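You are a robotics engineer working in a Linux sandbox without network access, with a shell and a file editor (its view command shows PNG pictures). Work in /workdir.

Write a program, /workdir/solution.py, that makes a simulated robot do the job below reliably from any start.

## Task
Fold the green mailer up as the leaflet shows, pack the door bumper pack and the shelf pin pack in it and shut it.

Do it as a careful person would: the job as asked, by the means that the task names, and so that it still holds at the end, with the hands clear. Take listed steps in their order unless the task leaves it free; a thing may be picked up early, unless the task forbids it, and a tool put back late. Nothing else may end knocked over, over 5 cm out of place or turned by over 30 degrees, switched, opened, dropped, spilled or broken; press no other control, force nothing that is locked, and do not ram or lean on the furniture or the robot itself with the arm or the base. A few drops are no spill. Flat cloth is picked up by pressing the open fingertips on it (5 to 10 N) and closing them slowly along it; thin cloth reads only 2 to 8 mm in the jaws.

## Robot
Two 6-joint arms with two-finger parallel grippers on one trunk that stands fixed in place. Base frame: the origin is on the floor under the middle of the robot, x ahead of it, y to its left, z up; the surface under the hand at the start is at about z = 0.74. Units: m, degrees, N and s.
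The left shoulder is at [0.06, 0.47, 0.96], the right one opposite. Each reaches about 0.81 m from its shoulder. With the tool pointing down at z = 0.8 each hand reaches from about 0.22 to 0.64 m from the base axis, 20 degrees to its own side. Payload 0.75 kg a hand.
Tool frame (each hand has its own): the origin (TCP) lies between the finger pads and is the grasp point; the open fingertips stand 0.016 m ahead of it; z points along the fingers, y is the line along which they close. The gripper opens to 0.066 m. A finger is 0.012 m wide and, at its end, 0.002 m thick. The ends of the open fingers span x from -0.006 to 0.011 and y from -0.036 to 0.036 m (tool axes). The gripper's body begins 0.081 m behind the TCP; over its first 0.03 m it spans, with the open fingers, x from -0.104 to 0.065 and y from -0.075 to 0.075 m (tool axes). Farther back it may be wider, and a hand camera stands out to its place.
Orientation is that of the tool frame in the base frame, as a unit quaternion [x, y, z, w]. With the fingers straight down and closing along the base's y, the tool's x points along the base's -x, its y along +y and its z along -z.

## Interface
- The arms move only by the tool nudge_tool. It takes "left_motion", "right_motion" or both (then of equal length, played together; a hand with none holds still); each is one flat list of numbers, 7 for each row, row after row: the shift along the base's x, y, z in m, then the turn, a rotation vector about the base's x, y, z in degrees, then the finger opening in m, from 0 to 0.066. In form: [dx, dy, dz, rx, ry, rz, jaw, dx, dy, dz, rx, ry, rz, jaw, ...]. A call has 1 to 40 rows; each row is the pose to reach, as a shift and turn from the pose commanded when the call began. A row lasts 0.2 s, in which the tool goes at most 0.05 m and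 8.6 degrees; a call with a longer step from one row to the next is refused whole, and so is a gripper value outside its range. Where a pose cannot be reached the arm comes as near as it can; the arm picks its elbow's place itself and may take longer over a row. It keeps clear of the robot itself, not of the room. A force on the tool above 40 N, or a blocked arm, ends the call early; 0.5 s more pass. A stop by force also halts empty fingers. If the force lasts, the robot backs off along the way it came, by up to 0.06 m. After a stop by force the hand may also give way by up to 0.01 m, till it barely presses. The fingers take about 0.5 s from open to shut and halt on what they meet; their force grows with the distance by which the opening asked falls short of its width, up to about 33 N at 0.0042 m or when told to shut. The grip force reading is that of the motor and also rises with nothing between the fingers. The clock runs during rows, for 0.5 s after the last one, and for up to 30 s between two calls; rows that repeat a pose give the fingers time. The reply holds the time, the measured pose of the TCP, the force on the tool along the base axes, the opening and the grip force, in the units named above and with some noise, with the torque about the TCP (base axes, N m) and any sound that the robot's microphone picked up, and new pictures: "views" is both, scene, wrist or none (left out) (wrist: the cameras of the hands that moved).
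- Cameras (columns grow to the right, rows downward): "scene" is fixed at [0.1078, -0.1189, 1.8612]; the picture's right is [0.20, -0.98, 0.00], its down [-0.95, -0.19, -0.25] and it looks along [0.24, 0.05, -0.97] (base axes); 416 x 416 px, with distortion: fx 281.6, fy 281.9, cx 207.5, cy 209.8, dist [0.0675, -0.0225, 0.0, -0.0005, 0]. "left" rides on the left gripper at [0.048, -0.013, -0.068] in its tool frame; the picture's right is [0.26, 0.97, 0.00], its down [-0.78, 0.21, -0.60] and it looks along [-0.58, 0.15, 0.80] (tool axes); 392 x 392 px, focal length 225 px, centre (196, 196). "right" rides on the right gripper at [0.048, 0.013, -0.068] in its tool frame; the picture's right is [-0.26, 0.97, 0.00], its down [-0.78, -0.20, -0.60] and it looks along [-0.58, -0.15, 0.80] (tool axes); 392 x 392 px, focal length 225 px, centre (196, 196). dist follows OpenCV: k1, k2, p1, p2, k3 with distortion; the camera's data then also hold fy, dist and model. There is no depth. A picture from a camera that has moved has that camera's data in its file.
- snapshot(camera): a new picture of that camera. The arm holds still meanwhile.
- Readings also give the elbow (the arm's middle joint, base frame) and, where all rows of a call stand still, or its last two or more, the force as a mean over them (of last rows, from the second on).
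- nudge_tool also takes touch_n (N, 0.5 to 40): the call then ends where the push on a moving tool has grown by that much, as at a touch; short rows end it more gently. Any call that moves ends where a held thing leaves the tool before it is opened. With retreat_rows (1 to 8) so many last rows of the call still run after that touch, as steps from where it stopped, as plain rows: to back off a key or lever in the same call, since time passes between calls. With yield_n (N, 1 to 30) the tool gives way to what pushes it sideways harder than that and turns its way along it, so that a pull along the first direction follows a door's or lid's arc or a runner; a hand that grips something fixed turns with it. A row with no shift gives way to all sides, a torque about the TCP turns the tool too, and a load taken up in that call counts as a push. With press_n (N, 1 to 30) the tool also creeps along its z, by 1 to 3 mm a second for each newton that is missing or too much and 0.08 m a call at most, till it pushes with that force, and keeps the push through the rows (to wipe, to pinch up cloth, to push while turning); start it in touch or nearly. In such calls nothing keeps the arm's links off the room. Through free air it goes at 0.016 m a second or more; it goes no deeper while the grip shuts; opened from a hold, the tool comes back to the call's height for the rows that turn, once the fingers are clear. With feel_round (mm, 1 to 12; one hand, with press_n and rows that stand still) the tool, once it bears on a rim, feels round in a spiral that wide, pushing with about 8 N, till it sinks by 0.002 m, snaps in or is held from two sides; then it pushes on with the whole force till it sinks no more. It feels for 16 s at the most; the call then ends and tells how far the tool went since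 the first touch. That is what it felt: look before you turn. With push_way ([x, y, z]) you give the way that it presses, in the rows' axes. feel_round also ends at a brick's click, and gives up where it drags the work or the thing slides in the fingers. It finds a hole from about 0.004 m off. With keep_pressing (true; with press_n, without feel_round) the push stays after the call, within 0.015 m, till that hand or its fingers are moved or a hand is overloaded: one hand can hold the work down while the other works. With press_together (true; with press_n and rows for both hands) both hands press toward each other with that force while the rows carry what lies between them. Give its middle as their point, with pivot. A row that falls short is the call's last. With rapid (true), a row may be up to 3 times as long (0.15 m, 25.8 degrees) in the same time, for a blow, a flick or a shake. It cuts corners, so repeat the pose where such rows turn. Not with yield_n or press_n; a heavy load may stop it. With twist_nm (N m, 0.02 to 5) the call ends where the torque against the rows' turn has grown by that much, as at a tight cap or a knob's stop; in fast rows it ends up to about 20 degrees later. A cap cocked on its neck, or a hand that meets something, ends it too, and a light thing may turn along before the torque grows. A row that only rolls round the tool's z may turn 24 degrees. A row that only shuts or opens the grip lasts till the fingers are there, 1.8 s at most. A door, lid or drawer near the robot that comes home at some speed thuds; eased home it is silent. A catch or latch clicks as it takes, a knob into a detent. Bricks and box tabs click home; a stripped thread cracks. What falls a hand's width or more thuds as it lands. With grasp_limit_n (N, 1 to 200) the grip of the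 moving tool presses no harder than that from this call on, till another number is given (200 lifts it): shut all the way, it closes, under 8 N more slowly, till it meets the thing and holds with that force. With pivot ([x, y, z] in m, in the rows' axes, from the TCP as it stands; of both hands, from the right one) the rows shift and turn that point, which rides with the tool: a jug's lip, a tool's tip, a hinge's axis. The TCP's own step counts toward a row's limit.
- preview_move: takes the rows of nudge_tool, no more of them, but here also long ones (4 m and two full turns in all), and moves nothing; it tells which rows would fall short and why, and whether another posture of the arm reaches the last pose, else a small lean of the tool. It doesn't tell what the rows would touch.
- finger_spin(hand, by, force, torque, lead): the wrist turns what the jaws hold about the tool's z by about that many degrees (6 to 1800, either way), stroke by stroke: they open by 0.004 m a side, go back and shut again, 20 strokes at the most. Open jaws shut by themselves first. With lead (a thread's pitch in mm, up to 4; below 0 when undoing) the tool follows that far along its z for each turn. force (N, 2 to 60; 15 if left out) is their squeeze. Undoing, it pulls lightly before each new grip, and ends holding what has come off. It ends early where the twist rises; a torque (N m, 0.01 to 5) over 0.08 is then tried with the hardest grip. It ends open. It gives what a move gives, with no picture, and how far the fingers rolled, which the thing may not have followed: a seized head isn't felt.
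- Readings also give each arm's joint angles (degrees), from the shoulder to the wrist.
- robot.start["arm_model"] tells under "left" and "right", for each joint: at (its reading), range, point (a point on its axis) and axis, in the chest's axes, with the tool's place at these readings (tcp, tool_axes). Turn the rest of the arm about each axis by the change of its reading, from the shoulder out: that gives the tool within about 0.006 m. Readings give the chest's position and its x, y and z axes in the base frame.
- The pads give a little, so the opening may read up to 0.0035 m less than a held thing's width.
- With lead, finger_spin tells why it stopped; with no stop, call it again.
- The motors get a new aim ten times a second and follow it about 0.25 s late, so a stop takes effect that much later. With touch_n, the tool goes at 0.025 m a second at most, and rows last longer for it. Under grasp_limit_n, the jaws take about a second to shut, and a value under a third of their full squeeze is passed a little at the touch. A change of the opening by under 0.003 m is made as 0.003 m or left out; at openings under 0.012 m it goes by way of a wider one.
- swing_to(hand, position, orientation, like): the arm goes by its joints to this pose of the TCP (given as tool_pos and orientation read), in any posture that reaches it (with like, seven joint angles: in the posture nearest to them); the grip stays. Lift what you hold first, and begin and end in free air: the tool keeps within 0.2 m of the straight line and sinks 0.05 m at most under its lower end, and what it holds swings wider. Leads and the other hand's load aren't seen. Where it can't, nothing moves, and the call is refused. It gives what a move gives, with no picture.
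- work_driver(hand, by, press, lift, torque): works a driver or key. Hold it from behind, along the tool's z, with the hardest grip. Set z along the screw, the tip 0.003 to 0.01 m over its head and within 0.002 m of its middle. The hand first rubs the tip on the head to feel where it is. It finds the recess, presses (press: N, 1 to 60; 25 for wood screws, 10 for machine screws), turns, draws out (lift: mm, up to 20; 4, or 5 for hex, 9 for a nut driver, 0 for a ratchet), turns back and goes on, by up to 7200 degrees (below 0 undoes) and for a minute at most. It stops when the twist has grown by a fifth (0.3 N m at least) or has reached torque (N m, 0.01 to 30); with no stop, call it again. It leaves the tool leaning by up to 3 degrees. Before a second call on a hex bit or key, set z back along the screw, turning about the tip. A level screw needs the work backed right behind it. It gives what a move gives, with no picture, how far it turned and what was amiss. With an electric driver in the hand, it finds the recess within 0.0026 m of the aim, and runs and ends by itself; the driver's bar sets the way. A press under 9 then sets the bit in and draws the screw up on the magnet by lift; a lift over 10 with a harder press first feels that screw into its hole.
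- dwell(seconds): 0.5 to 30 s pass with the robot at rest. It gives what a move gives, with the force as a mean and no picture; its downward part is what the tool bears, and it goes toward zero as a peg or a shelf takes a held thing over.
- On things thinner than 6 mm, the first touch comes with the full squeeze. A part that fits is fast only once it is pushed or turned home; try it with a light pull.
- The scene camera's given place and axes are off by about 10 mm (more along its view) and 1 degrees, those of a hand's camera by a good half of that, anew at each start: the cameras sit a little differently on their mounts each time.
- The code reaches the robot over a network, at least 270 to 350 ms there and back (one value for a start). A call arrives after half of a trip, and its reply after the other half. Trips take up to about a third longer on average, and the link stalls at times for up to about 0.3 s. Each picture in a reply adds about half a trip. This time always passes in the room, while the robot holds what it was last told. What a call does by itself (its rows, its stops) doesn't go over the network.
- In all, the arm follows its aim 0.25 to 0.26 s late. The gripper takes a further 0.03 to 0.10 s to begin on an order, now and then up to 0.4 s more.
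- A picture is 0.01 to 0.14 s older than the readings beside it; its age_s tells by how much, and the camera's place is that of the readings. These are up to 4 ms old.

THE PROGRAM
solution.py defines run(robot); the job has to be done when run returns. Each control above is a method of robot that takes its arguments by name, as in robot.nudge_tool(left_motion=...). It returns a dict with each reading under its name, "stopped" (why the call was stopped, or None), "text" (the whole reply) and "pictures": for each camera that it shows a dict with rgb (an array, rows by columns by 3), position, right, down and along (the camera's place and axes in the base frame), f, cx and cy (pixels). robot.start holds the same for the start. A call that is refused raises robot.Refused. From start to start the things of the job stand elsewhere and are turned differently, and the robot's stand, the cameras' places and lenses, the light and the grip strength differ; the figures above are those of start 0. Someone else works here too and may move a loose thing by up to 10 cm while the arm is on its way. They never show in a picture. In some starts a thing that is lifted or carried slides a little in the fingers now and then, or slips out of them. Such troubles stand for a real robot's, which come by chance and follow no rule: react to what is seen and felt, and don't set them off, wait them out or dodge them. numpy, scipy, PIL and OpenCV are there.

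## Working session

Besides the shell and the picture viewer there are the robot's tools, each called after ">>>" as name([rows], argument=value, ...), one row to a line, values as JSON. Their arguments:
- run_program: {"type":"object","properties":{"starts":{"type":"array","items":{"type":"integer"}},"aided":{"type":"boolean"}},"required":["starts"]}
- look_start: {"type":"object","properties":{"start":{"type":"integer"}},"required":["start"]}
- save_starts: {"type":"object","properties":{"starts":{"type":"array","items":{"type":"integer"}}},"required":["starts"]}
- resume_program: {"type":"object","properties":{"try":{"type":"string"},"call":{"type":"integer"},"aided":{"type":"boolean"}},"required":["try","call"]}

Start 0 reads:
time: 0.0
left_tool_pos: [0.3563, 0.218, 1.0416]
left_orientation: [0.0, 1.0, 0.005, -0.005]
left_wrist_force: [1.1, 0.1, 0.2]
left_ft_torque: [-0.04, -0.03, 0.01]
left_opening: 0.0659
left_grip_force: 0.1
left_joint angles: [40.4, 6.4, 0.0, 85.6, 0.0, 89.0, 40.3]
left_elbow: [0.1301, 0.4099, 1.2521]
right_tool_pos: [0.3391, -0.0943, 0.9789]
right_orientation: [-0.003, 1.0, -0.005, -0.005]
right_wrist_force: [0.5, 0.1, 0.6]
right_ft_torque: [0.0, 0.0, -0.01]
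right_opening: 0.0659
right_grip_force: 0.1
right_joint angles: [53.3, 23.2, 0.0, 73.3, 0.1, 84.4, 53.0]
right_elbow: [0.1631, -0.331, 1.2119]
chest position: [0.0, 0.0001, 0.96]
chest axes: [[1.0, 0.0004, 0.0], [-0.0004, 1.0, 0.0], [0.0, 0.0, 1.0]]
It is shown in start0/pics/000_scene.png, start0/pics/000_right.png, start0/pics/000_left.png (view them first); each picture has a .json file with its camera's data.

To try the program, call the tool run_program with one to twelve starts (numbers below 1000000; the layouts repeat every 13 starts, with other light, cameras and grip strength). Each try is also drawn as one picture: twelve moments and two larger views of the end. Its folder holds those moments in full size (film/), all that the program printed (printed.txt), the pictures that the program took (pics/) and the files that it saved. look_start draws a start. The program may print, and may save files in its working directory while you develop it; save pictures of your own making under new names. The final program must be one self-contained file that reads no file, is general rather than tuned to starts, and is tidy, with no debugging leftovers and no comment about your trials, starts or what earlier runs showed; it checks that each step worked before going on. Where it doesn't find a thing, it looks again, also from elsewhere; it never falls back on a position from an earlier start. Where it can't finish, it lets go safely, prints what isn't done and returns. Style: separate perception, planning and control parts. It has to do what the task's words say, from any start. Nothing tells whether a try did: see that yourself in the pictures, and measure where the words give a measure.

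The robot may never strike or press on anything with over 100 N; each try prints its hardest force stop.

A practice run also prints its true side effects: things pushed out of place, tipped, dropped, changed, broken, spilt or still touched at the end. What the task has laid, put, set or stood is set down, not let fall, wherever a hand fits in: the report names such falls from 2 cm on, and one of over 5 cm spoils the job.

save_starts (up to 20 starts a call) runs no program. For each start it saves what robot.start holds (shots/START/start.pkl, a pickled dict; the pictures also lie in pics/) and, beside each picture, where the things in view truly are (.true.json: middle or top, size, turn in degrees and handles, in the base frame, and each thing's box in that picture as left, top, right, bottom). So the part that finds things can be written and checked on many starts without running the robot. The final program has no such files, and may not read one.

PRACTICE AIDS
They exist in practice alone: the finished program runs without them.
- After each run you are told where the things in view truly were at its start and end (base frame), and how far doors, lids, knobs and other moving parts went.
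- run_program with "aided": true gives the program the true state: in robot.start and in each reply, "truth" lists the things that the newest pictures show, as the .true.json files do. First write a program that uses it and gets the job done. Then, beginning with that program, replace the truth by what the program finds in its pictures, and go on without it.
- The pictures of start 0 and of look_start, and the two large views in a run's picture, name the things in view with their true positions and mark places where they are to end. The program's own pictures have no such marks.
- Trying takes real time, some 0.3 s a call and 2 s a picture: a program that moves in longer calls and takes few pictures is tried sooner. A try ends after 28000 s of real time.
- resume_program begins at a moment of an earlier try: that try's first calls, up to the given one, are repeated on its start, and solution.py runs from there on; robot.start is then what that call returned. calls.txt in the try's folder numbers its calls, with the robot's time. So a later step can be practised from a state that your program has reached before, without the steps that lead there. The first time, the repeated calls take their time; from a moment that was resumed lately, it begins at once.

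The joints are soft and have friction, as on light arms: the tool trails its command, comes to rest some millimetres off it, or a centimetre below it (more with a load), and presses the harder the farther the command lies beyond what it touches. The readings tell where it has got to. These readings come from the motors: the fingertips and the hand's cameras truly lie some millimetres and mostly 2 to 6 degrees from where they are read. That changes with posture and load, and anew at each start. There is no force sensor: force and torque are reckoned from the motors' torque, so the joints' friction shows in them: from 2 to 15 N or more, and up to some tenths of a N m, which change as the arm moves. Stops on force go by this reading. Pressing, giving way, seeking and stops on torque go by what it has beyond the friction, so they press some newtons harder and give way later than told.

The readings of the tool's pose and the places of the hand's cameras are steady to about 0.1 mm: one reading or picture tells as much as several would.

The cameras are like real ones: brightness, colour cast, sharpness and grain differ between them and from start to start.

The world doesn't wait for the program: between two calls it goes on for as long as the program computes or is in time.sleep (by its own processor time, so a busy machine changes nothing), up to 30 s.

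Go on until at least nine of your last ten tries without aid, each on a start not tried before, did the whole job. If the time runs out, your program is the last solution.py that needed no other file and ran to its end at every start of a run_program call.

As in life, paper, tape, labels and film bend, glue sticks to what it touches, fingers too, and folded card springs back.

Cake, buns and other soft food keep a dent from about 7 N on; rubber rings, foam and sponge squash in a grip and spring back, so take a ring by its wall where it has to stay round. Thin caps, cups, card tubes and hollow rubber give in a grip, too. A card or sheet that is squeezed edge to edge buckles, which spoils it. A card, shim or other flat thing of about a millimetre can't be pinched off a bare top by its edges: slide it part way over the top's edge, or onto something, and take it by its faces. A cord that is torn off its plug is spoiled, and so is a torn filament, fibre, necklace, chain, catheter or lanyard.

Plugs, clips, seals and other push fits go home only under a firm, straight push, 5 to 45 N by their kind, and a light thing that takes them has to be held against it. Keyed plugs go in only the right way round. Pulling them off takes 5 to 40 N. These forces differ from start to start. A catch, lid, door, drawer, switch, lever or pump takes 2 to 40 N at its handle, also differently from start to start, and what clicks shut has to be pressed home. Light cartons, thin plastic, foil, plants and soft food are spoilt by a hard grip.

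```bash
cd /workdir; ls -laR . | head -50; cat start0/pics/*.json; nproc; free -g; python3 -c "import cv2, scipy, numpy; print(cv2.__version__, scipy.__version__, numpy.__version__)"
```

```text
.:
total 16
drwxr-xr-x  4 agent agent 4096 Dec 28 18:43 .
drwxr-xr-x 22 root  root  4096 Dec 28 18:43 ..
drwxr-xr-x  2 agent agent 4096 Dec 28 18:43 pics
drwxr-xr-x  3 agent agent 4096 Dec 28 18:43 start0

./pics:
total 8
drwxr-xr-x 2 agent agent 4096 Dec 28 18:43 .
drwxr-xr-x 4 agent agent 4096 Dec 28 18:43 ..

./start0:
total 12
drwxr-xr-x 3 agent agent 4096 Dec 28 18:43 .
drwxr-xr-x 4 agent agent 4096 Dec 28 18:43 ..
drwxr-xr-x 2 agent agent 4096 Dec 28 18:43 pics

./start0/pics:
total 688
drwxr-xr-x 2 agent agent   4096 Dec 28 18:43 .
drwxr-xr-x 3 agent agent   4096 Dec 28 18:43 ..
-rw-r--r-- 1 agent agent    193 Jan  1  1970 000_left.json
-rw-r--r-- 1 agent agent 236826 Jan  1  1970 000_left.png
-rw-r--r-- 1 agent agent    199 Jan  1  1970 000_right.json
-rw-r--r-- 1 agent agent 197640 Jan  1  1970 000_right.png
-rw-r--r-- 1 agent agent    275 Jan  1  1970 000_scene.json
-rw-r--r-- 1 agent agent 244074 Jan  1  1970 000_scene.png
{"position": [0.3087, 0.2046, 1.11], "right": [-0.2552, 0.9668, 0.012], "down": [0.7822, 0.1991, 0.5903], "along": [0.5683, 0.16, -0.8071], "f": 225.2, "cx": 196.0, "cy": 196.0, "age_s": 0.028}{"position": [0.2919, -0.0806, 1.0465], "right": [0.251, 0.9679, -0.0132], "down": [0.7823, -0.1948, 0.5917], "along": [0.5702, -0.1589, -0.806], "f": 225.2, "cx": 196.0, "cy": 196.0, "age_s": 0.048}{"position": [0.1078, -0.1189, 1.8612], "right": [0.2007, -0.9796, 0.0], "down": [-0.9491, -0.1945, -0.2479], "along": [0.2428, 0.0498, -0.9688], "f": 281.6, "cx": 207.5, "cy": 209.8, "fy": 281.9, "dist": [0.0675, -0.0225, 0.0, -0.0005, 0], "model": "radial", "age_s":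 0.087}2
               total        used        free      shared  buff/cache   available
Mem:               3           0           3           0           0           3
Swap:              0           0           0
4.12.0 1.16.1 2.3.5
```

View /workdir/start0/pics/000_scene.png

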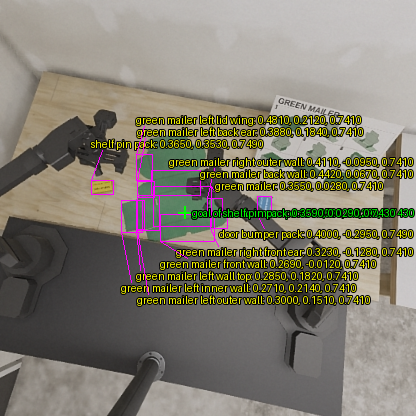

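View /workdir/start0/pics/000_right.png

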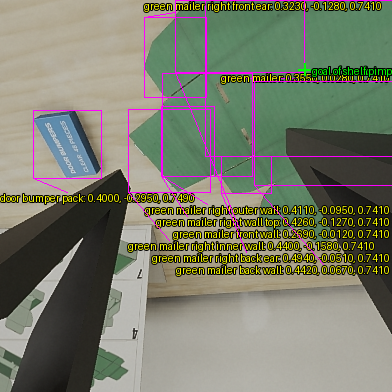

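View /workdir/start0/pics/000_left.png

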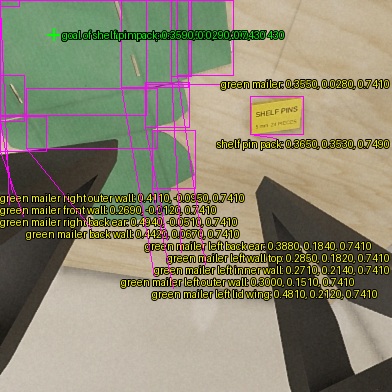

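>>> save_starts(starts=[0,1,2,3,4,5,6,7,8,9,10,11,12])

```text
shots/0: start.pkl, pics/000_scene.true.json, pics/000_right.true.json, pics/000_left.true.json
shots/1: start.pkl, pics/000_scene.true.json, pics/000_right.true.json, pics/000_left.true.json
shots/2: start.pkl, pics/000_scene.true.json, pics/000_right.true.json, pics/000_left.true.json
shots/3: start.pkl, pics/000_scene.true.json, pics/000_right.true.json, pics/000_left.true.json
shots/4: start.pkl, pics/000_scene.true.json, pics/000_right.true.json, pics/000_left.true.json
shots/5: start.pkl, pics/000_scene.true.json, pics/000_right.true.json, pics/000_left.true.json
shots/6: start.pkl, pics/000_scene.true.json, pics/000_right.true.json, pics/000_left.true.json
shots/7: start.pkl, pics/000_scene.true.json, pics/000_right.true.json, pics/000_left.true.json
shots/8: start.pkl, pics/000_scene.true.json, pics/000_right.true.json, pics/000_left.true.json
shots/9: start.pkl, pics/000_scene.true.json, pics/000_right.true.json, pics/000_left.true.json
shots/10: start.pkl, pics/000_scene.true.json, pics/000_right.true.json, pics/000_left.true.json
shots/11: start.pkl, pics/000_scene.true.json, pics/000_right.true.json, pics/000_left.true.json
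shots/12: start.pkl, pics/000_scene.true.json, pics/000_right.true.json, pics/000_left.true.json
```

>>> look_start(start=1)

```text
time: 0.0
left_tool_pos: [0.358, 0.2149, 1.0039]
left_orientation: [0.002, 1.0, 0.005, -0.006]
left_wrist_force: [0.1, 0.3, 0.2]
left_ft_torque: [0.03, 0.0, 0.01]
left_opening: 0.0659
left_grip_force: 0.1
left_joint angles: [40.6, 7.7, 0.0, 91.1, 0.0, 82.2, 40.4]
left_elbow: [0.135, 0.406, 1.2489]
right_tool_pos: [0.3346, -0.1111, 1.0061]
right_orientation: [-0.002, 1.0, -0.007, -0.004]
right_wrist_force: [0.7, 0.2, -0.1]
right_ft_torque: [-0.03, 0.02, -0.02]
right_opening: 0.0659
right_grip_force: 0.0
right_joint angles: [52.6, 19.4, 0.0, 74.0, 0.0, 87.6, 52.4]
right_elbow: [0.1549, -0.3459, 1.2231]
chest position: [0.0, 0.0002, 0.9601]
chest axes: [[1.0, 0.0, 0.0], [0.0, 1.0, 0.0], [0.0, 0.0, 1.0]]
pictures: runs/002_start1/pics/000_scene.png, runs/002_start1/pics/000_right.png, runs/002_start1/pics/000_left.png
```

```bash
cd /workdir; cat shots/0/pics/000_scene.true.json; echo; ls shots/0/pics; python3 -c "
import pickle,pprint
s=pickle.load(open('shots/0/start.pkl','rb'))
for k,v in s.items():
    if k=='pictures':
        for c,p in v.items(): print(c,{a:(b if a!='rgb' else b.shape) for a,b in p.items()})
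    else: print(k, v)
"
mkdir -p v; python3 -c "
import cv2,numpy as np
ims=[cv2.imread(f'shots/{i}/pics/000_scene.png') for i in range(13)]
ims+= [np.zeros_like(ims[0])]*3
m=np.vstack([np.hstack(ims[r*4:r*4+4]) for r in range(4)])
cv2.imwrite('v/scenes.png',m)
cv2.imwrite('v/s0.png',cv2.resize(ims[0][60:280,60:416],None,fx=4,fy=4,interpolation=cv2.INTER_CUBIC))
"
```

```text
{"time_s": 0.0, "things": [{"name": "green mailer", "centre": [0.355, 0.028, 0.741], "size": [0.206, 0.128, 0.003], "yaw": -66.0, "tilt": 0, "foot_top_z": [0.74, 0.743], "box": [153, 186, 211, 226]}, {"name": "door bumper pack", "centre": [0.4, -0.295, 0.749], "size": [0.09, 0.05, 0.018], "yaw": 178.0, "tilt": 0, "foot_top_z": [0.74, 0.758], "box": [257, 196, 271, 215]}, {"name": "green mailer inside", "top": [0.359, 0.029, 0.743], "size": [0.162, 0.101], "yaw": -66.0}, {"name": "shelf pin pack", "centre": [0.365, 0.353, 0.749], "size": [0.075, 0.045, 0.018], "yaw": 111.0, "tilt": 0, "foot_top_z": [0.74, 0.758], "box": [91, 180, 113, 194]}, {"name": "green mailer right front ear", "centre": [0.323, -0.128, 0.741], "handles": [[0.336, -0.148, 0.741]], "moves": "turns", "axis": [-0.91, -0.41, 0.0], "pivot": [0.309, -0.103, 0.741], "now": -0.0, "shut_open": [90.0, 0.0], "box": [210, 211, 227, 228]}, {"name": "green mailer right outer wall", "centre": [0.411, -0.095, 0.741], "moves": "turns", "axis": [-0.91, -0.41, 0.0], "pivot": [0.398, -0.066, 0.741], "now": 0.0, "shut_open": [90.0, 0.0], "box": [207, 198, 222, 214]}, {"name": "green mailer right wall top", "centre": [0.426, -0.127, 0.741], "moves": "turns", "axis": [-0.91, -0.41, 0.0], "pivot": [0.424, -0.124, 0.741], "now": 0.0, "shut_open": [90.0, 0.0]}, {"name": "green mailer front wall", "centre": [0.269, -0.012, 0.741], "moves": "turns", "axis":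 [-0.41, 0.91, 0.0], "pivot": [0.297, 0.001, 0.741], "now": 0.0, "shut_open": [90.0, 0.0], "box": [160, 214, 214, 241]}, {"name": "green mailer right inner wall", "centre": [0.44, -0.158, 0.741], "handles": [[0.449, -0.179, 0.741]], "moves": "turns", "axis": [-0.91, -0.41, 0.0], "pivot": [0.427, -0.13, 0.741], "now": 0.0, "shut_open": [90.0, 0.0]}, {"name": "green mailer right back ear", "centre": [0.494, -0.051, 0.741], "handles": [[0.5, -0.073, 0.741]], "moves": "turns", "axis": [-0.91, -0.41, 0.0], "pivot": [0.484, -0.024, 0.741], "now": 0.0, "shut_open": [90.0, 0.0]}, {"name": "green mailer back wall", "centre": [0.442, 0.067, 0.741], "moves": "turns", "axis": [0.41, -0.91, 0.0], "pivot": [0.414, 0.054, 0.741], "now": -0.0, "shut_open": [90.0, 0.0], "box": [151, 170, 200, 195]}, {"name": "green mailer left back ear", "centre": [0.388, 0.184, 0.741], "handles": [[0.375, 0.203, 0.741]], "moves": "turns", "axis": [0.91, 0.41, 0.0], "pivot": [0.402, 0.158, 0.741], "now": 0.0, "shut_open": [90.0, 0.0], "box": [137, 181, 154, 197]}, {"name": "green mailer left wall top", "centre": [0.285, 0.182, 0.741], "moves": "turns", "axis": [0.91, 0.41, 0.0], "pivot": [0.287, 0.179, 0.741], "now": 0.0, "shut_open": [90.0, 0.0], "box": [136, 200, 144, 229]}, {"name": "green mailer left inner wall", "centre": [0.271, 0.214, 0.741], "handles": [[0.261, 0.235, 0.741]], "moves": "turns", "axis": [0.91, 0.41, 0.0], "pivot": [0.284, 0.185, 0.741], "now": 0.0, "shut_open": [90.0, 0.0], "box": [121, 200, 142, 232]}, {"name": "green mailer left outer wall", "centre": [0.3, 0.151, 0.741], "moves": "turns", "axis": [0.91, 0.41, 0.0], "pivot": [0.313, 0.122, 0.741], "now": 0.0, "shut_open": [90.0, 0.0], "box": [137, 195, 159, 230]}, {"name": "green mailer left lid wing", "centre": [0.481, 0.212, 0.741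], "handles": [[0.484, 0.238, 0.741]], "moves": "turns", "axis": [0.91, 0.41, 0.0], "pivot": [0.488, 0.189, 0.741], "now": 0.0, "shut_open": [90.0, 0.0], "box": [136, 154, 152, 180]}]}
000_left.json
000_left.png
000_left.true.json
000_right.json
000_right.png
000_right.true.json
000_scene.json
000_scene.png
000_scene.true.json
stopped None
text time: 0.0
left_tool_pos: [0.3563, 0.218, 1.0416]
left_orientation: [0.0, 1.0, 0.005, -0.005]
left_wrist_force: [1.1, 0.1, 0.2]
left_ft_torque: [-0.04, -0.03, 0.01]
left_opening: 0.0659
left_grip_force: 0.1
left_joint angles: [40.4, 6.4, 0.0, 85.6, 0.0, 89.0, 40.3]
left_elbow: [0.1301, 0.4099, 1.2521]
right_tool_pos: [0.3391, -0.0943, 0.9789]
right_orientation: [-0.003, 1.0, -0.005, -0.005]
right_wrist_force: [0.5, 0.1, 0.6]
right_ft_torque: [0.0, 0.0, -0.01]
right_opening: 0.0659
right_grip_force: 0.1
right_joint angles: [53.3, 23.2, 0.0, 73.3, 0.1, 84.4, 53.0]
right_elbow: [0.1631, -0.331, 1.2119]
chest position: [0.0, 0.0001, 0.96]
chest axes: [[1.0, 0.0004, 0.0], [-0.0004, 1.0, 0.0], [0.0, 0.0, 1.0]]
time 0.0
left_tool_pos [0.3563, 0.218, 1.0416]
left_orientation [0.0, 1.0, 0.005, -0.005]
left_wrist_force [1.1, 0.1, 0.2]
left_ft_torque [-0.04, -0.03, 0.01]
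left_opening 0.0659
left_grip_force 0.1
left_joint angles [40.4, 6.4, 0.0, 85.6, 0.0, 89.0, 40.3]
left_elbow [0.1301, 0.4099, 1.2521]
right_tool_pos [0.3391, -0.0943, 0.9789]
right_orientation [-0.003, 1.0, -0.005, -0.005]
right_wrist_force [0.5, 0.1, 0.6]
right_ft_torque [0.0, 0.0, -0.01]
right_opening 0.0659
right_grip_force 0.1
right_joint angles [53.3, 23.2, 0.0, 73.3, 0.1, 84.4, 53.0]
right_elbow [0.1631, -0.331, 1.2119]
chest position [0.0, 0.0001, 0.96]
chest axes [[1.0, 0.0004, 0.0], [-0.0004, 1.0, 0.0], [0.0, 0.0, 1.0]]
scene {'position': array([ 0.1078, -0.1189,  1.8612]), 'right': array([ 0.2007, -0.9796,  0.    ]), 'down': array([-0.9491, -0.1945, -0.2479]), 'along': array([ 0.2428,  0.0498, -0.9688]), 'f': 281.6, 'cx': 207.5, 'cy': 209.8, 'fy': 281.9, 'dist': array([ 0.0675, -0.0225,  0.    , -0.0005,  0.    ]), 'model': 'radial', 'age_s': 0.087, 'rgb': (416, 416, 3)}
right {'position': array([ 0.2919, -0.0806,  1.0465]), 'right': array([ 0.251 ,  0.9679, -0.0132]), 'down': array([ 0.7823, -0.1948,  0.5917]), 'along': array([ 0.5702, -0.1589, -0.806 ]), 'f': 225.2, 'cx': 196.0, 'cy': 196.0, 'age_s': 0.048, 'rgb': (392, 392, 3)}
left {'position': array([0.3087, 0.2046, 1.11  ]), 'right': array([-0.2552,  0.9668,  0.012 ]), 'down': array([0.7822, 0.1991, 0.5903]), 'along': array([ 0.5683,  0.16  , -0.8071]), 'f': 225.2, 'cx': 196.0, 'cy': 196.0, 'age_s': 0.028, 'rgb': (392, 392, 3)}
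arm_model {'left': {'at': [40.4, 6.36, 0.0, 85.58, 0.0, 88.95, 40.29], 'range': [[-175.0, 175.0], [-104.0, 70.0], [0.0, 0.0], [2.0, 178.0], [-175.0, 175.0], [-105.0, 126.0], [-175.0, 175.0]], 'point': [[0.06, 0.47, -0.048], [0.06, 0.47, 0.0], [0.06, 0.47, 0.0], [0.1304, 0.4101, 0.2916], [0.2826, 0.2806, 0.2848], [0.3587, 0.2158, 0.2814], [0.3575, 0.2169, 0.1767]], 'axis': [[0.0, 0.0, -1.0], [0.6481, 0.7616, 0.0], [0.0, 0.0, 0.0], [0.6481, 0.7616, 0.0], [-0.7612, 0.6477, 0.0338], [0.6481, 0.7616, 0.0001], [0.0118, -0.0102, 0.9999]], 'slides': [False, False, False, False, False, False, False], 'tcp': [0.3565, 0.2178, 0.0817], 'tool_axes': [[-0.9999, 0.001, 0.011], [0.0011, 0.9999, 0.0101], [-0.011, 0.0102, -0.9999]]}, 'right': {'at': [53.35, 23.19, 0.0, 73.31, 0.09, 84.38, 52.99], 'range': [[-175.0, 175.0], [-104.0, 70.0], [0.0, 0.0], [2.0, 178.0], [-175.0, 175.0], [-105.0, 126.0], [-175.0, 175.0]], 'point': [[0.06, -0.47, -0.0481], [0.06, -0.47, 0.0], [0.06, -0.47, 0.0], [0.1632, -0.3313, 0.2523], [0.2818, -0.1719, 0.2297], [0.3411, -0.0922, 0.2184], [0.34, -0.0933, 0.1137]], 'axis': [[0.0, 0.0, 1.0], [-0.8023, 0.5969, 0.0], [0.0, 0.0, 0.0], [-0.8023, 0.5969, 0.0], [0.5931, 0.7971, -0.1131], [-0.8022, 0.5971, 0.0016], [-0.0104, -0.0112, -0.9999]], 'slides': [False, False, False, False, False, False, False], 'tcp': [0.3391, -0.0944, 0.0187], 'tool_axes': [[-0.9999, -0.0052, 0.0096], [-0.0053, 0.9999, -0.0111], [-0.0096, -0.0112, -0.9999]]}}
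```

View /workdir/v/scenes.png

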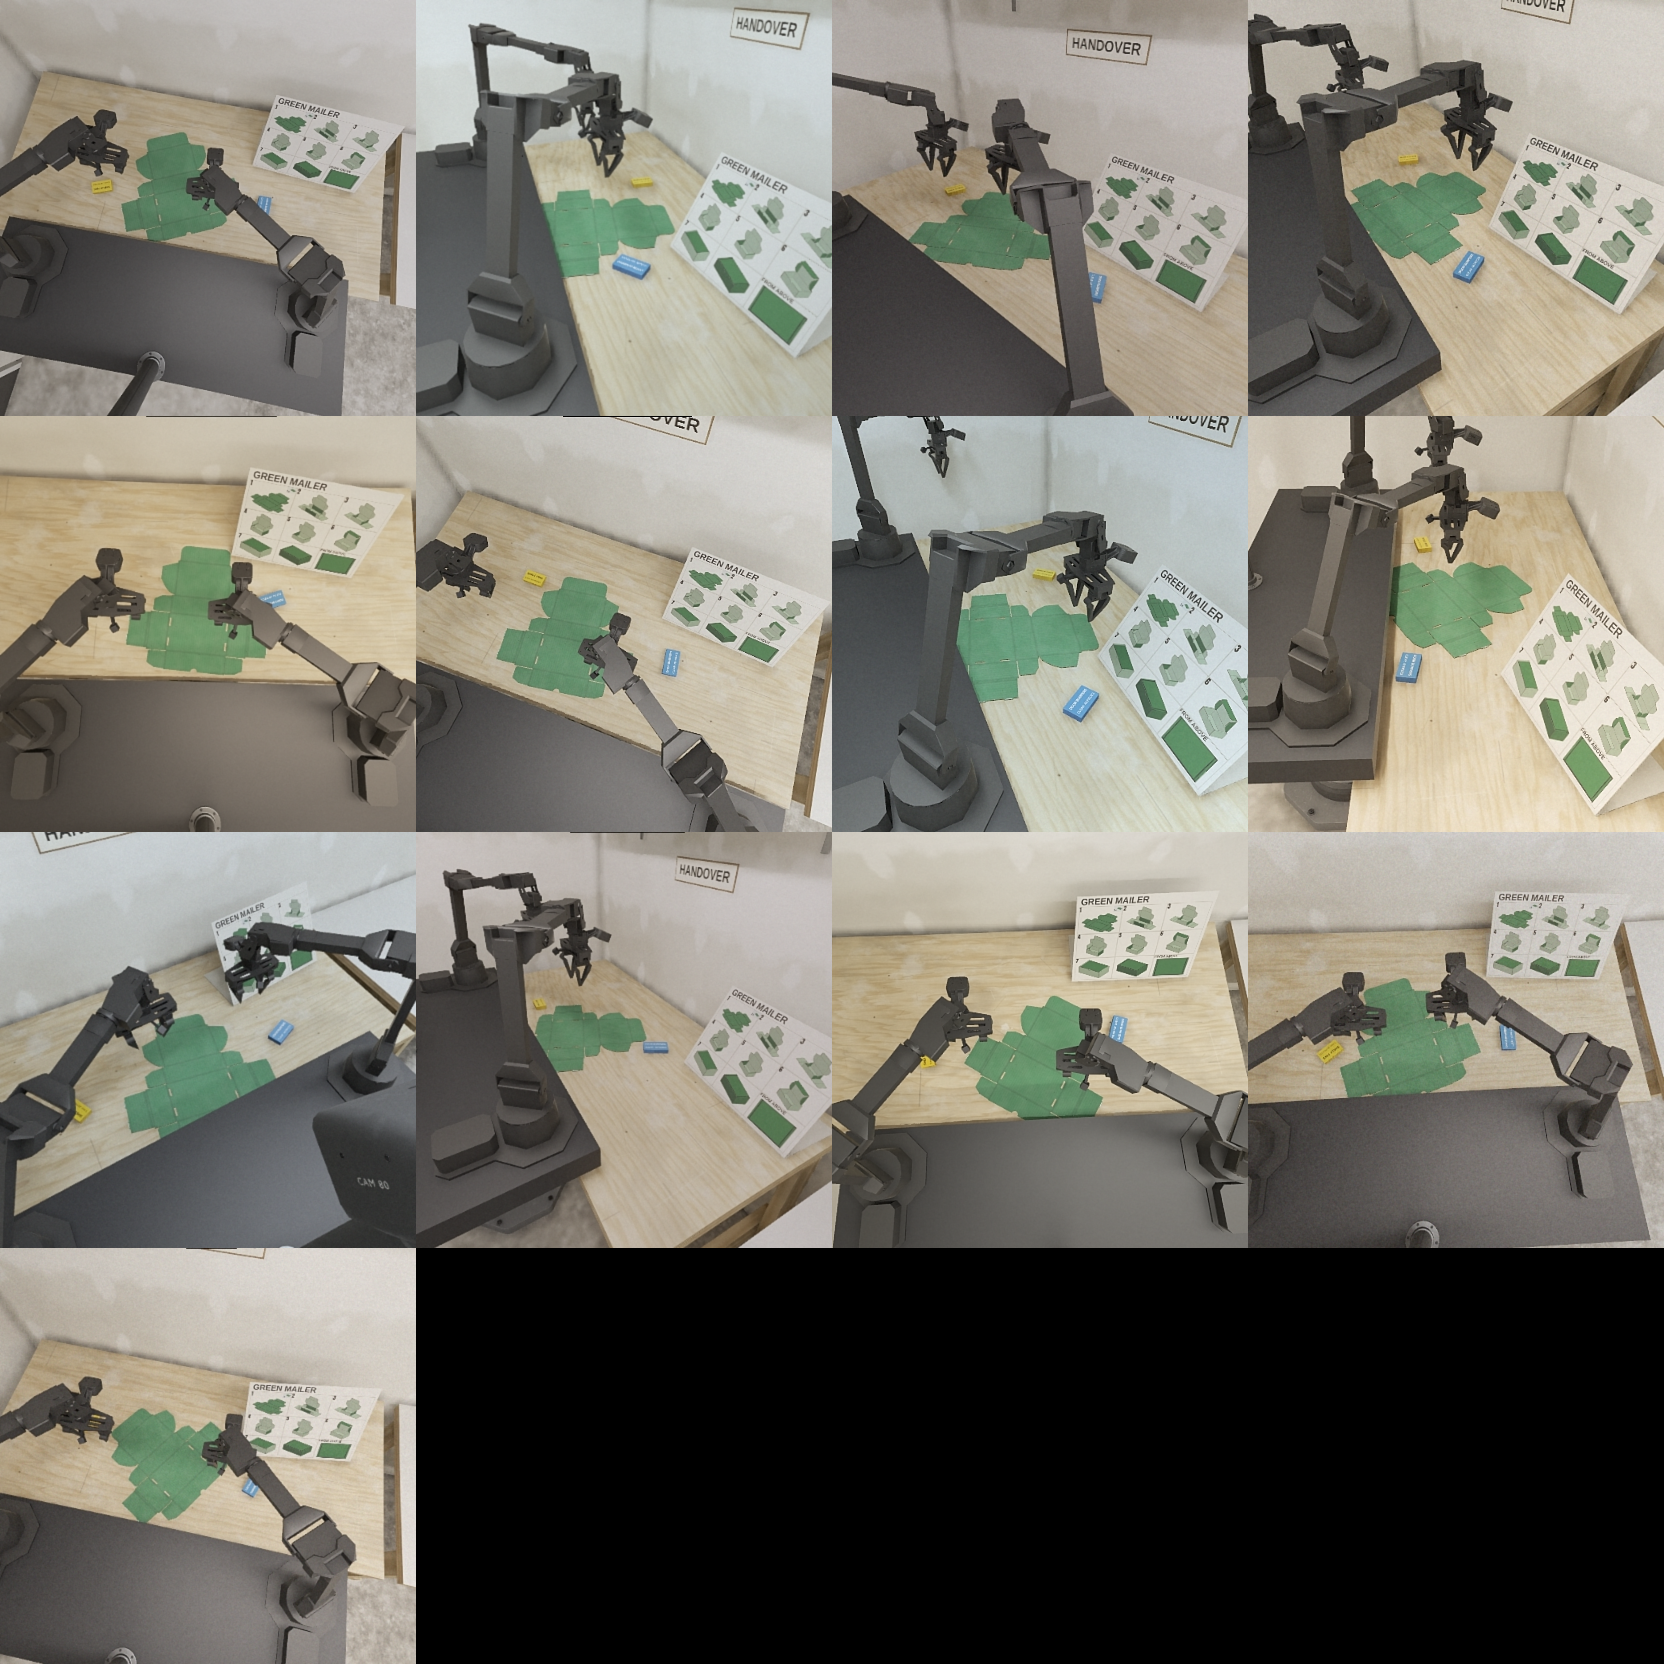

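View /workdir/v/s0.png

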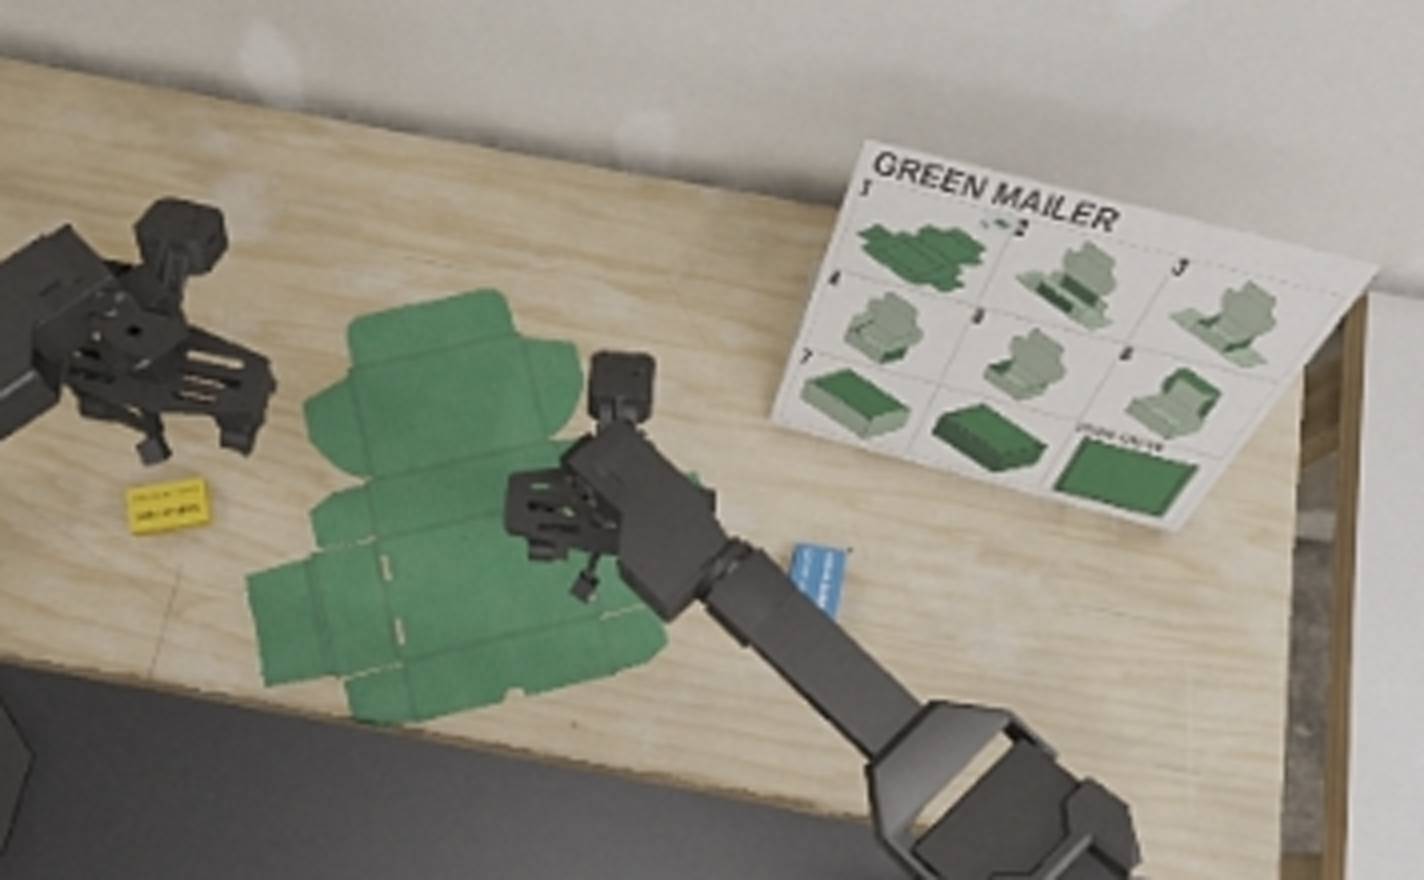

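```bash
cd /workdir; python3 -c "
import json,numpy as np,pickle
for i in range(13):
    T={}
    for c in ['scene','left','right']:
        for t in json.load(open(f'shots/{i}/pics/000_{c}.true.json'))['things']: T[t['name']]=t
    s=pickle.load(open(f'shots/{i}/start.pkl','rb'))
    print('----',i, s['pictures']['scene']['position'], s['pictures']['scene']['f'], s['left_tool_pos'], s['right_tool_pos'], s['chest position'])
    for n in T:
        if 'moves' not in T[n]: print('  ',n,{k:v for k,v in T[n].items() if k not in('name','box','tilt')})
    m=T['green mailer']; a=np.radians(m['yaw']); 
    if i in (0,1,3,4,5):
      c=np.array(m['centre'][:2])
      u=np.array([np.cos(a),np.sin(a)]); v=np.array([-u[1],u[0]])
      f=lambda p: np.round(1000*np.array([(np.array(p[:2])-c)@u,(np.array(p[:2])-c)@v])).tolist()
      for n,t in sorted(T.items()):
        if 'moves' in t: print('     ',n,'c',f(t['centre']),'piv',f(t['pivot']),'h',[f(h) for h in t.get('handles',[])],t['shut_open'],t['now'])
"
```

```text
---- 0 [ 0.1078 -0.1189  1.8612] 281.6 [0.3563, 0.218, 1.0416] [0.3391, -0.0943, 0.9789] [0.0, 0.0001, 0.96]
   green mailer {'centre': [0.355, 0.028, 0.741], 'size': [0.206, 0.128, 0.003], 'yaw': -66.0, 'foot_top_z': [0.74, 0.743]}
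   door bumper pack {'centre': [0.4, -0.295, 0.749], 'size': [0.09, 0.05, 0.018], 'yaw': 178.0, 'foot_top_z': [0.74, 0.758]}
   green mailer inside {'top': [0.359, 0.029, 0.743], 'size': [0.162, 0.101], 'yaw': -66.0}
   shelf pin pack {'centre': [0.365, 0.353, 0.749], 'size': [0.075, 0.045, 0.018], 'yaw': 111.0, 'foot_top_z': [0.74, 0.758]}
      green mailer back wall c [-0.0, 95.0] piv [0.0, 64.0] h [] [90.0, 0.0] -0.0
      green mailer front wall c [2.0, -95.0] piv [1.0, -64.0] h [] [90.0, 0.0] 0.0
      green mailer left back ear c [-129.0, 94.0] piv [-100.0, 96.0] h [[-152.0, 89.0]] [90.0, 0.0] 0.0
      green mailer left inner wall c [-204.0, -1.0] piv [-172.0, -1.0] h [[-227.0, -2.0]] [90.0, 0.0] 0.0
      green mailer left lid wing c [-117.0, 190.0] piv [-93.0, 187.0] h [[-139.0, 203.0]] [90.0, 0.0] 0.0
      green mailer left outer wall c [-135.0, -0.0] piv [-103.0, -0.0] h [] [90.0, 0.0] 0.0
      green mailer left wall top c [-169.0, -1.0] piv [-166.0, -1.0] h [] [90.0, 0.0] 0.0
      green mailer right back ear c [129.0, 95.0] piv [100.0, 97.0] h [[151.0, 91.0]] [90.0, 0.0] 0.0
      green mailer right front ear c [129.0, -93.0] piv [101.0, -95.0] h [[153.0, -89.0]] [90.0, 0.0] -0.0
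      green mailer right inner wall c [204.0, 2.0] piv [174.0, 2.0] h [[227.0, 2.0]] [90.0, 0.0] 0.0
      green mailer right outer wall c [135.0, 1.0] piv [103.0, 1.0] h [] [90.0, 0.0] 0.0
      green mailer right wall top c [170.0, 2.0] piv [167.0, 1.0] h [] [90.0, 0.0] 0.0
---- 1 [ 0.13   -0.8893  1.3809] 355.9 [0.358, 0.2149, 1.0039] [0.3346, -0.1111, 1.0061] [0.0, 0.0002, 0.9601]
   green mailer {'centre': [0.271, 0.039, 0.741], 'size': [0.206, 0.128, 0.003], 'yaw': -101.0, 'foot_top_z': [0.74, 0.743]}
   door bumper pack {'centre': [0.37, -0.211, 0.749], 'size': [0.09, 0.05, 0.018], 'yaw': 131.0, 'foot_top_z': [0.74, 0.758]}
   green mailer inside {'top': [0.275, 0.039, 0.743], 'size': [0.162, 0.101], 'yaw': -101.0}
   shelf pin pack {'centre': [0.575, 0.235, 0.749], 'size': [0.075, 0.045, 0.018], 'yaw': -8.0, 'foot_top_z': [0.74, 0.758]}
      green mailer back wall c [-0.0, 96.0] piv [-0.0, 64.0] h [] [90.0, 0.0] -0.0
      green mailer left back ear c [-129.0, 94.0] piv [-100.0, 96.0] h [[-152.0, 90.0]] [90.0, 0.0] 0.0
      green mailer left front ear c [-128.0, -94.0] piv [-100.0, -97.0] h [[-152.0, -91.0]] [90.0, 0.0] -0.0
      green mailer left inner wall c [-205.0, -1.0] piv [-173.0, -0.0] h [[-228.0, -1.0]] [90.0, 0.0] 0.0
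      green mailer left lid wing c [-116.0, 190.0] piv [-93.0, 188.0] h [[-139.0, 204.0]] [90.0, 0.0] 0.0
      green mailer left outer wall c [-135.0, -1.0] piv [-104.0, -1.0] h [] [90.0, 0.0] 0.0
      green mailer left wall top c [-170.0, -0.0] piv [-167.0, -1.0] h [] [90.0, 0.0] 0.0
      green mailer right back ear c [128.0, 94.0] piv [100.0, 96.0] h [[152.0, 91.0]] [90.0, 0.0] 0.0
      green mailer right inner wall c [204.0, -0.0] piv [173.0, 0.0] h [[227.0, 0.0]] [90.0, 0.0] 0.0
      green mailer right lid wing c [115.0, 190.0] piv [92.0, 188.0] h [[138.0, 204.0]] [90.0, 0.0] 0.0
      green mailer right outer wall c [135.0, -0.0] piv [103.0, -0.0] h [] [90.0, 0.0] 0.0
      green mailer right wall top c [170.0, 0.0] piv [166.0, -0.0] h [] [90.0, 0.0] 0.0
---- 2 [-0.128  -0.534   1.4128] 324.3 [0.3451, 0.2804, 0.9801] [0.3491, -0.0474, 1.0244] [0.0001, 0.0, 0.96]
   green mailer {'centre': [0.391, 0.169, 0.741], 'size': [0.206, 0.128, 0.003], 'yaw': -59.0, 'foot_top_z': [0.74, 0.743]}
   door bumper pack {'centre': [0.458, -0.232, 0.749], 'size': [0.09, 0.05, 0.018], 'yaw': -157.0, 'foot_top_z': [0.74, 0.758]}
   green mailer inside {'top': [0.394, 0.171, 0.743], 'size': [0.162, 0.101], 'yaw': -59.0}
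   shelf pin pack {'centre': [0.522, 0.496, 0.749], 'size': [0.075, 0.045, 0.018], 'yaw': 164.0, 'foot_top_z': [0.74, 0.758]}
---- 3 [ 0.0378 -0.9183  1.437 ] 347.2 [0.2829, 0.0583, 1.0505] [0.4264, -0.309, 1.0274] [0.0, 0.0001, 0.96]
   green mailer {'centre': [0.32, -0.081, 0.741], 'size': [0.206, 0.128, 0.003], 'yaw': -81.0, 'foot_top_z': [0.74, 0.743]}
   door bumper pack {'centre': [0.381, -0.388, 0.749], 'size': [0.09, 0.05, 0.018], 'yaw': 30.0, 'foot_top_z': [0.74, 0.758]}
   green mailer inside {'top': [0.324, -0.081, 0.743], 'size': [0.162, 0.101], 'yaw': -81.0}
   shelf pin pack {'centre': [0.485, 0.216, 0.749], 'size': [0.075, 0.045, 0.018], 'yaw': -20.0, 'foot_top_z': [0.74, 0.758]}
   mailer leaflet {'centre': [0.655, -0.468, 0.873], 'size': [0.42, 0.193, 0.265], 'yaw': -79.0, 'foot_top_z': [0.74, 1.005]}
      green mailer front wall c [0.0, -95.0] piv [1.0, -64.0] h [] [90.0, 0.0] 0.0
      green mailer left back ear c [-129.0, 93.0] piv [-100.0, 96.0] h [[-152.0, 90.0]] [90.0, 0.0] 0.0
      green mailer left front ear c [-128.0, -95.0] piv [-99.0, -97.0] h [[-151.0, -90.0]] [90.0, 0.0] -0.0
      green mailer left inner wall c [-204.0, -1.0] piv [-173.0, -1.0] h [[-227.0, -1.0]] [90.0, 0.0] 0.0
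      green mailer left outer wall c [-135.0, -1.0] piv [-103.0, -1.0] h [] [90.0, 0.0] 0.0
      green mailer left wall top c [-169.0, -1.0] piv [-166.0, -1.0] h [] [90.0, 0.0] 0.0
      green mailer right back ear c [128.0, 94.0] piv [100.0, 96.0] h [[152.0, 90.0]] [90.0, 0.0] 0.0
      green mailer right inner wall c [205.0, 0.0] piv [173.0, -0.0] h [[228.0, 0.0]] [90.0, 0.0] 0.0
      green mailer right lid wing c [115.0, 191.0] piv [92.0, 188.0] h [[138.0, 205.0]] [90.0, 0.0] 0.0
      green mailer right outer wall c [136.0, -0.0] piv [103.0, -0.0] h [] [90.0, 0.0] 0.0
      green mailer right wall top c [170.0, 0.0] piv [166.0, 0.0] h [] [90.0, 0.0] 0.0
---- 4 [0.1942 0.0124 1.8052] 315.7 [0.3516, 0.226, 1.0379] [0.3449, -0.0707, 0.986] [0.0, -0.0, 0.9601]
   green mailer {'centre': [0.334, 0.038, 0.741], 'size': [0.206, 0.128, 0.003], 'yaw': -94.0, 'foot_top_z': [0.74, 0.743]}
   door bumper pack {'centre': [0.454, -0.21, 0.749], 'size': [0.09, 0.05, 0.018], 'yaw': 110.0, 'foot_top_z': [0.74, 0.758]}
   green mailer inside {'top': [0.338, 0.038, 0.743], 'size': [0.162, 0.101], 'yaw': -94.0}
   shelf pin pack {'centre': [0.48, 0.357, 0.749], 'size': [0.075, 0.045, 0.018], 'yaw': -172.0, 'foot_top_z': [0.74, 0.758]}
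      green mailer back wall c [0.0, 95.0] piv [1.0, 63.0] h [] [90.0, 0.0] -0.0
      green mailer front wall c [-0.0, -95.0] piv [-1.0, -64.0] h [] [90.0, 0.0] 0.0
      green mailer left inner wall c [-204.0, 1.0] piv [-173.0, 1.0] h [[-228.0, 1.0]] [90.0, 0.0] 0.0
      green mailer left outer wall c [-135.0, 1.0] piv [-103.0, 1.0] h [] [90.0, 0.0] 0.0
      green mailer left wall top c [-169.0, 1.0] piv [-166.0, 0.0] h [] [90.0, 0.0] 0.0
      green mailer lid c [2.0, 190.0] piv [1.0, 126.0] h [] [90.0, 0.0] -0.0
      green mailer right back ear c [130.0, 93.0] piv [101.0, 95.0] h [[152.0, 89.0]] [90.0, 0.0] 0.0
      green mailer right front ear c [128.0, -95.0] piv [99.0, -97.0] h [[152.0, -92.0]] [90.0, 0.0] -0.0
      green mailer right inner wall c [205.0, -2.0] piv [174.0, -2.0] h [[228.0, -2.0]] [90.0, 0.0] 0.0
      green mailer right lid wing c [117.0, 190.0] piv [93.0, 187.0] h [[139.0, 203.0]] [90.0, 0.0] 0.0
      green mailer right outer wall c [135.0, -2.0] piv [103.0, -1.0] h [] [90.0, 0.0] 0.0
      green mailer right wall top c [169.0, -1.0] piv [167.0, -1.0] h [] [90.0, 0.0] 0.0
---- 5 [ 0.1943 -0.1195  1.8311] 314.0 [0.4204, 0.4226, 0.9869] [0.3516, -0.0154, 0.9691] [0.0001, -0.0002, 0.9601]
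   green mailer {'centre': [0.369, 0.166, 0.741], 'size': [0.206, 0.128, 0.003], 'yaw': -81.0, 'foot_top_z': [0.74, 0.743]}
   door bumper pack {'centre': [0.478, -0.191, 0.749], 'size': [0.09, 0.05, 0.018], 'yaw': 8.0, 'foot_top_z': [0.74, 0.758]}
   green mailer inside {'top': [0.373, 0.167, 0.743], 'size': [0.162, 0.101], 'yaw': -81.0}
   shelf pin pack {'centre': [0.604, 0.399, 0.749], 'size': [0.075, 0.045, 0.018], 'yaw': -91.0, 'foot_top_z': [0.74, 0.758]}
      green mailer back wall c [-1.0, 95.0] piv [-1.0, 64.0] h [] [90.0, 0.0] -0.0
      green mailer front wall c [0.0, -95.0] piv [0.0, -64.0] h [] [90.0, 0.0] 0.0
      green mailer left back ear c [-129.0, 94.0] piv [-100.0, 96.0] h [[-153.0, 90.0]] [90.0, 0.0] 0.0
      green mailer left inner wall c [-205.0, -0.0] piv [-173.0, -1.0] h [[-228.0, -0.0]] [90.0, 0.0] 0.0
      green mailer left lid wing c [-117.0, 191.0] piv [-93.0, 188.0] h [[-139.0, 204.0]] [90.0, 0.0] 0.0
      green mailer left outer wall c [-136.0, -1.0] piv [-103.0, -1.0] h [] [90.0, 0.0] 0.0
      green mailer left wall top c [-170.0, -0.0] piv [-167.0, 0.0] h [] [90.0, 0.0] 0.0
      green mailer right back ear c [128.0, 94.0] piv [99.0, 97.0] h [[151.0, 90.0]] [90.0, 0.0] 0.0
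      green mailer right front ear c [128.0, -94.0] piv [99.0, -97.0] h [[152.0, -90.0]] [90.0, 0.0] -0.0
      green mailer right inner wall c [204.0, 0.0] piv [172.0, 0.0] h [[227.0, 1.0]] [90.0, 0.0] 0.0
      green mailer right outer wall c [135.0, -0.0] piv [103.0, -0.0] h [] [90.0, 0.0] 0.0
      green mailer right wall top c [169.0, 1.0] piv [166.0, 0.0] h [] [90.0, 0.0] 0.0
---- 6 [ 0.0837 -0.855   1.4649] 373.8 [0.3396, 0.6999, 1.0158] [0.452, -0.2488, 0.9667] [0.0, -0.0, 0.9601]
   green mailer {'centre': [0.291, -0.011, 0.741], 'size': [0.206, 0.128, 0.003], 'yaw': -106.0, 'foot_top_z': [0.74, 0.743]}
   door bumper pack {'centre': [0.417, -0.334, 0.749], 'size': [0.09, 0.05, 0.018], 'yaw': 32.0, 'foot_top_z': [0.74, 0.758]}
   green mailer inside {'top': [0.295, -0.012, 0.743], 'size': [0.162, 0.101], 'yaw': -106.0}
   shelf pin pack {'centre': [0.58, 0.253, 0.749], 'size': [0.075, 0.045, 0.018], 'yaw': -43.0, 'foot_top_z': [0.74, 0.758]}
   mailer leaflet {'centre': [0.625, -0.416, 0.873], 'size': [0.42, 0.193, 0.265], 'yaw': -93.0, 'foot_top_z': [0.74, 1.005]}
---- 7 [ 0.2916 -1.2646  1.6682] 550.4 [0.3154, 0.158, 1.0661] [0.3444, -0.0716, 0.972] [0.0002, -0.0001, 0.9601]
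   green mailer {'centre': [0.292, 0.019, 0.741], 'size': [0.206, 0.128, 0.003], 'yaw': -62.0, 'foot_top_z': [0.74, 0.743]}
   door bumper pack {'centre': [0.235, -0.256, 0.749], 'size': [0.09, 0.05, 0.018], 'yaw': -99.0, 'foot_top_z': [0.74, 0.758]}
   green mailer inside {'top': [0.296, 0.021, 0.743], 'size': [0.162, 0.101], 'yaw': -62.0}
   shelf pin pack {'centre': [0.267, 0.354, 0.749], 'size': [0.075, 0.045, 0.018], 'yaw': -77.0, 'foot_top_z': [0.74, 0.758]}
---- 8 [-0.1664  0.1922  1.7297] 356.7 [0.348, 0.0558, 1.0264] [0.3822, -0.2708, 0.9805] [0.0001, 0.0001, 0.96]
   green mailer {'centre': [0.278, -0.066, 0.741], 'size': [0.206, 0.128, 0.003], 'yaw': -101.0, 'foot_top_z': [0.74, 0.743]}
   door bumper pack {'centre': [0.35, -0.409, 0.749], 'size': [0.09, 0.05, 0.018], 'yaw': -67.0, 'foot_top_z': [0.74, 0.758]}
   green mailer inside {'top': [0.282, -0.067, 0.743], 'size': [0.162, 0.101], 'yaw': -101.0}
   shelf pin pack {'centre': [0.407, 0.286, 0.749], 'size': [0.075, 0.045, 0.018], 'yaw': 27.0, 'foot_top_z': [0.74, 0.758]}
---- 9 [ 0.0042 -1.0161  1.4399] 311.5 [0.2715, 0.0984, 1.0701] [0.3201, -0.1485, 1.0393] [-0.0, 0.0001, 0.96]
   green mailer {'centre': [0.32, 0.009, 0.741], 'size': [0.206, 0.128, 0.003], 'yaw': -112.0, 'foot_top_z': [0.74, 0.743]}
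   door bumper pack {'centre': [0.571, -0.246, 0.749], 'size': [0.09, 0.05, 0.018], 'yaw': -29.0, 'foot_top_z': [0.74, 0.758]}
   green mailer inside {'top': [0.324, 0.008, 0.743], 'size': [0.162, 0.101], 'yaw': -112.0}
   shelf pin pack {'centre': [0.293, 0.286, 0.749], 'size': [0.075, 0.045, 0.018], 'yaw': 86.0, 'foot_top_z': [0.74, 0.758]}
---- 10 [0.1329 0.0546 1.8768] 334.4 [0.3881, 0.2195, 1.0236] [0.279, -0.0727, 1.0557] [0.0, -0.0001, 0.96]
   green mailer {'centre': [0.31, 0.055, 0.741], 'size': [0.206, 0.128, 0.003], 'yaw': -121.0, 'foot_top_z': [0.74, 0.743]}
   door bumper pack {'centre': [0.472, -0.249, 0.749], 'size': [0.09, 0.05, 0.018], 'yaw': 162.0, 'foot_top_z': [0.74, 0.758]}
   green mailer inside {'top': [0.313, 0.053, 0.743], 'size': [0.162, 0.101], 'yaw': -121.0}
   shelf pin pack {'centre': [0.41, 0.408, 0.749], 'size': [0.075, 0.045, 0.018], 'yaw': 9.0, 'foot_top_z': [0.74, 0.758]}
---- 11 [ 0.011  -0.0716  1.8411] 328.7 [0.3245, 0.1382, 0.997] [0.331, -0.1217, 1.0529] [-0.0, -0.0001, 0.96]
   green mailer {'centre': [0.31, 0.031, 0.741], 'size': [0.206, 0.128, 0.003], 'yaw': -73.0, 'foot_top_z': [0.74, 0.743]}
   door bumper pack {'centre': [0.371, -0.308, 0.749], 'size': [0.09, 0.05, 0.018], 'yaw': -1.0, 'foot_top_z': [0.74, 0.758]}
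   green mailer inside {'top': [0.313, 0.032, 0.743], 'size': [0.162, 0.101], 'yaw': -73.0}
   shelf pin pack {'centre': [0.35, 0.303, 0.749], 'size': [0.075, 0.045, 0.018], 'yaw': 130.0, 'foot_top_z': [0.74, 0.758]}
---- 12 [ 0.0598 -0.1746  1.8284] 303.6 [0.3597, 0.2117, 1.0461] [0.3762, -0.1795, 0.9676] [-0.0, -0.0, 0.9599]
   green mailer {'centre': [0.407, -0.004, 0.741], 'size': [0.206, 0.128, 0.003], 'yaw': -32.0, 'foot_top_z': [0.74, 0.743]}
   door bumper pack {'centre': [0.409, -0.289, 0.749], 'size': [0.09, 0.05, 0.018], 'yaw': 160.0, 'foot_top_z': [0.74, 0.758]}
   green mailer inside {'top': [0.409, 0.0, 0.743], 'size': [0.162, 0.101], 'yaw': -32.0}
   shelf pin pack {'centre': [0.522, 0.384, 0.749], 'size': [0.075, 0.045, 0.018], 'yaw': -52.0, 'foot_top_z': [0.74, 0.758]}
```

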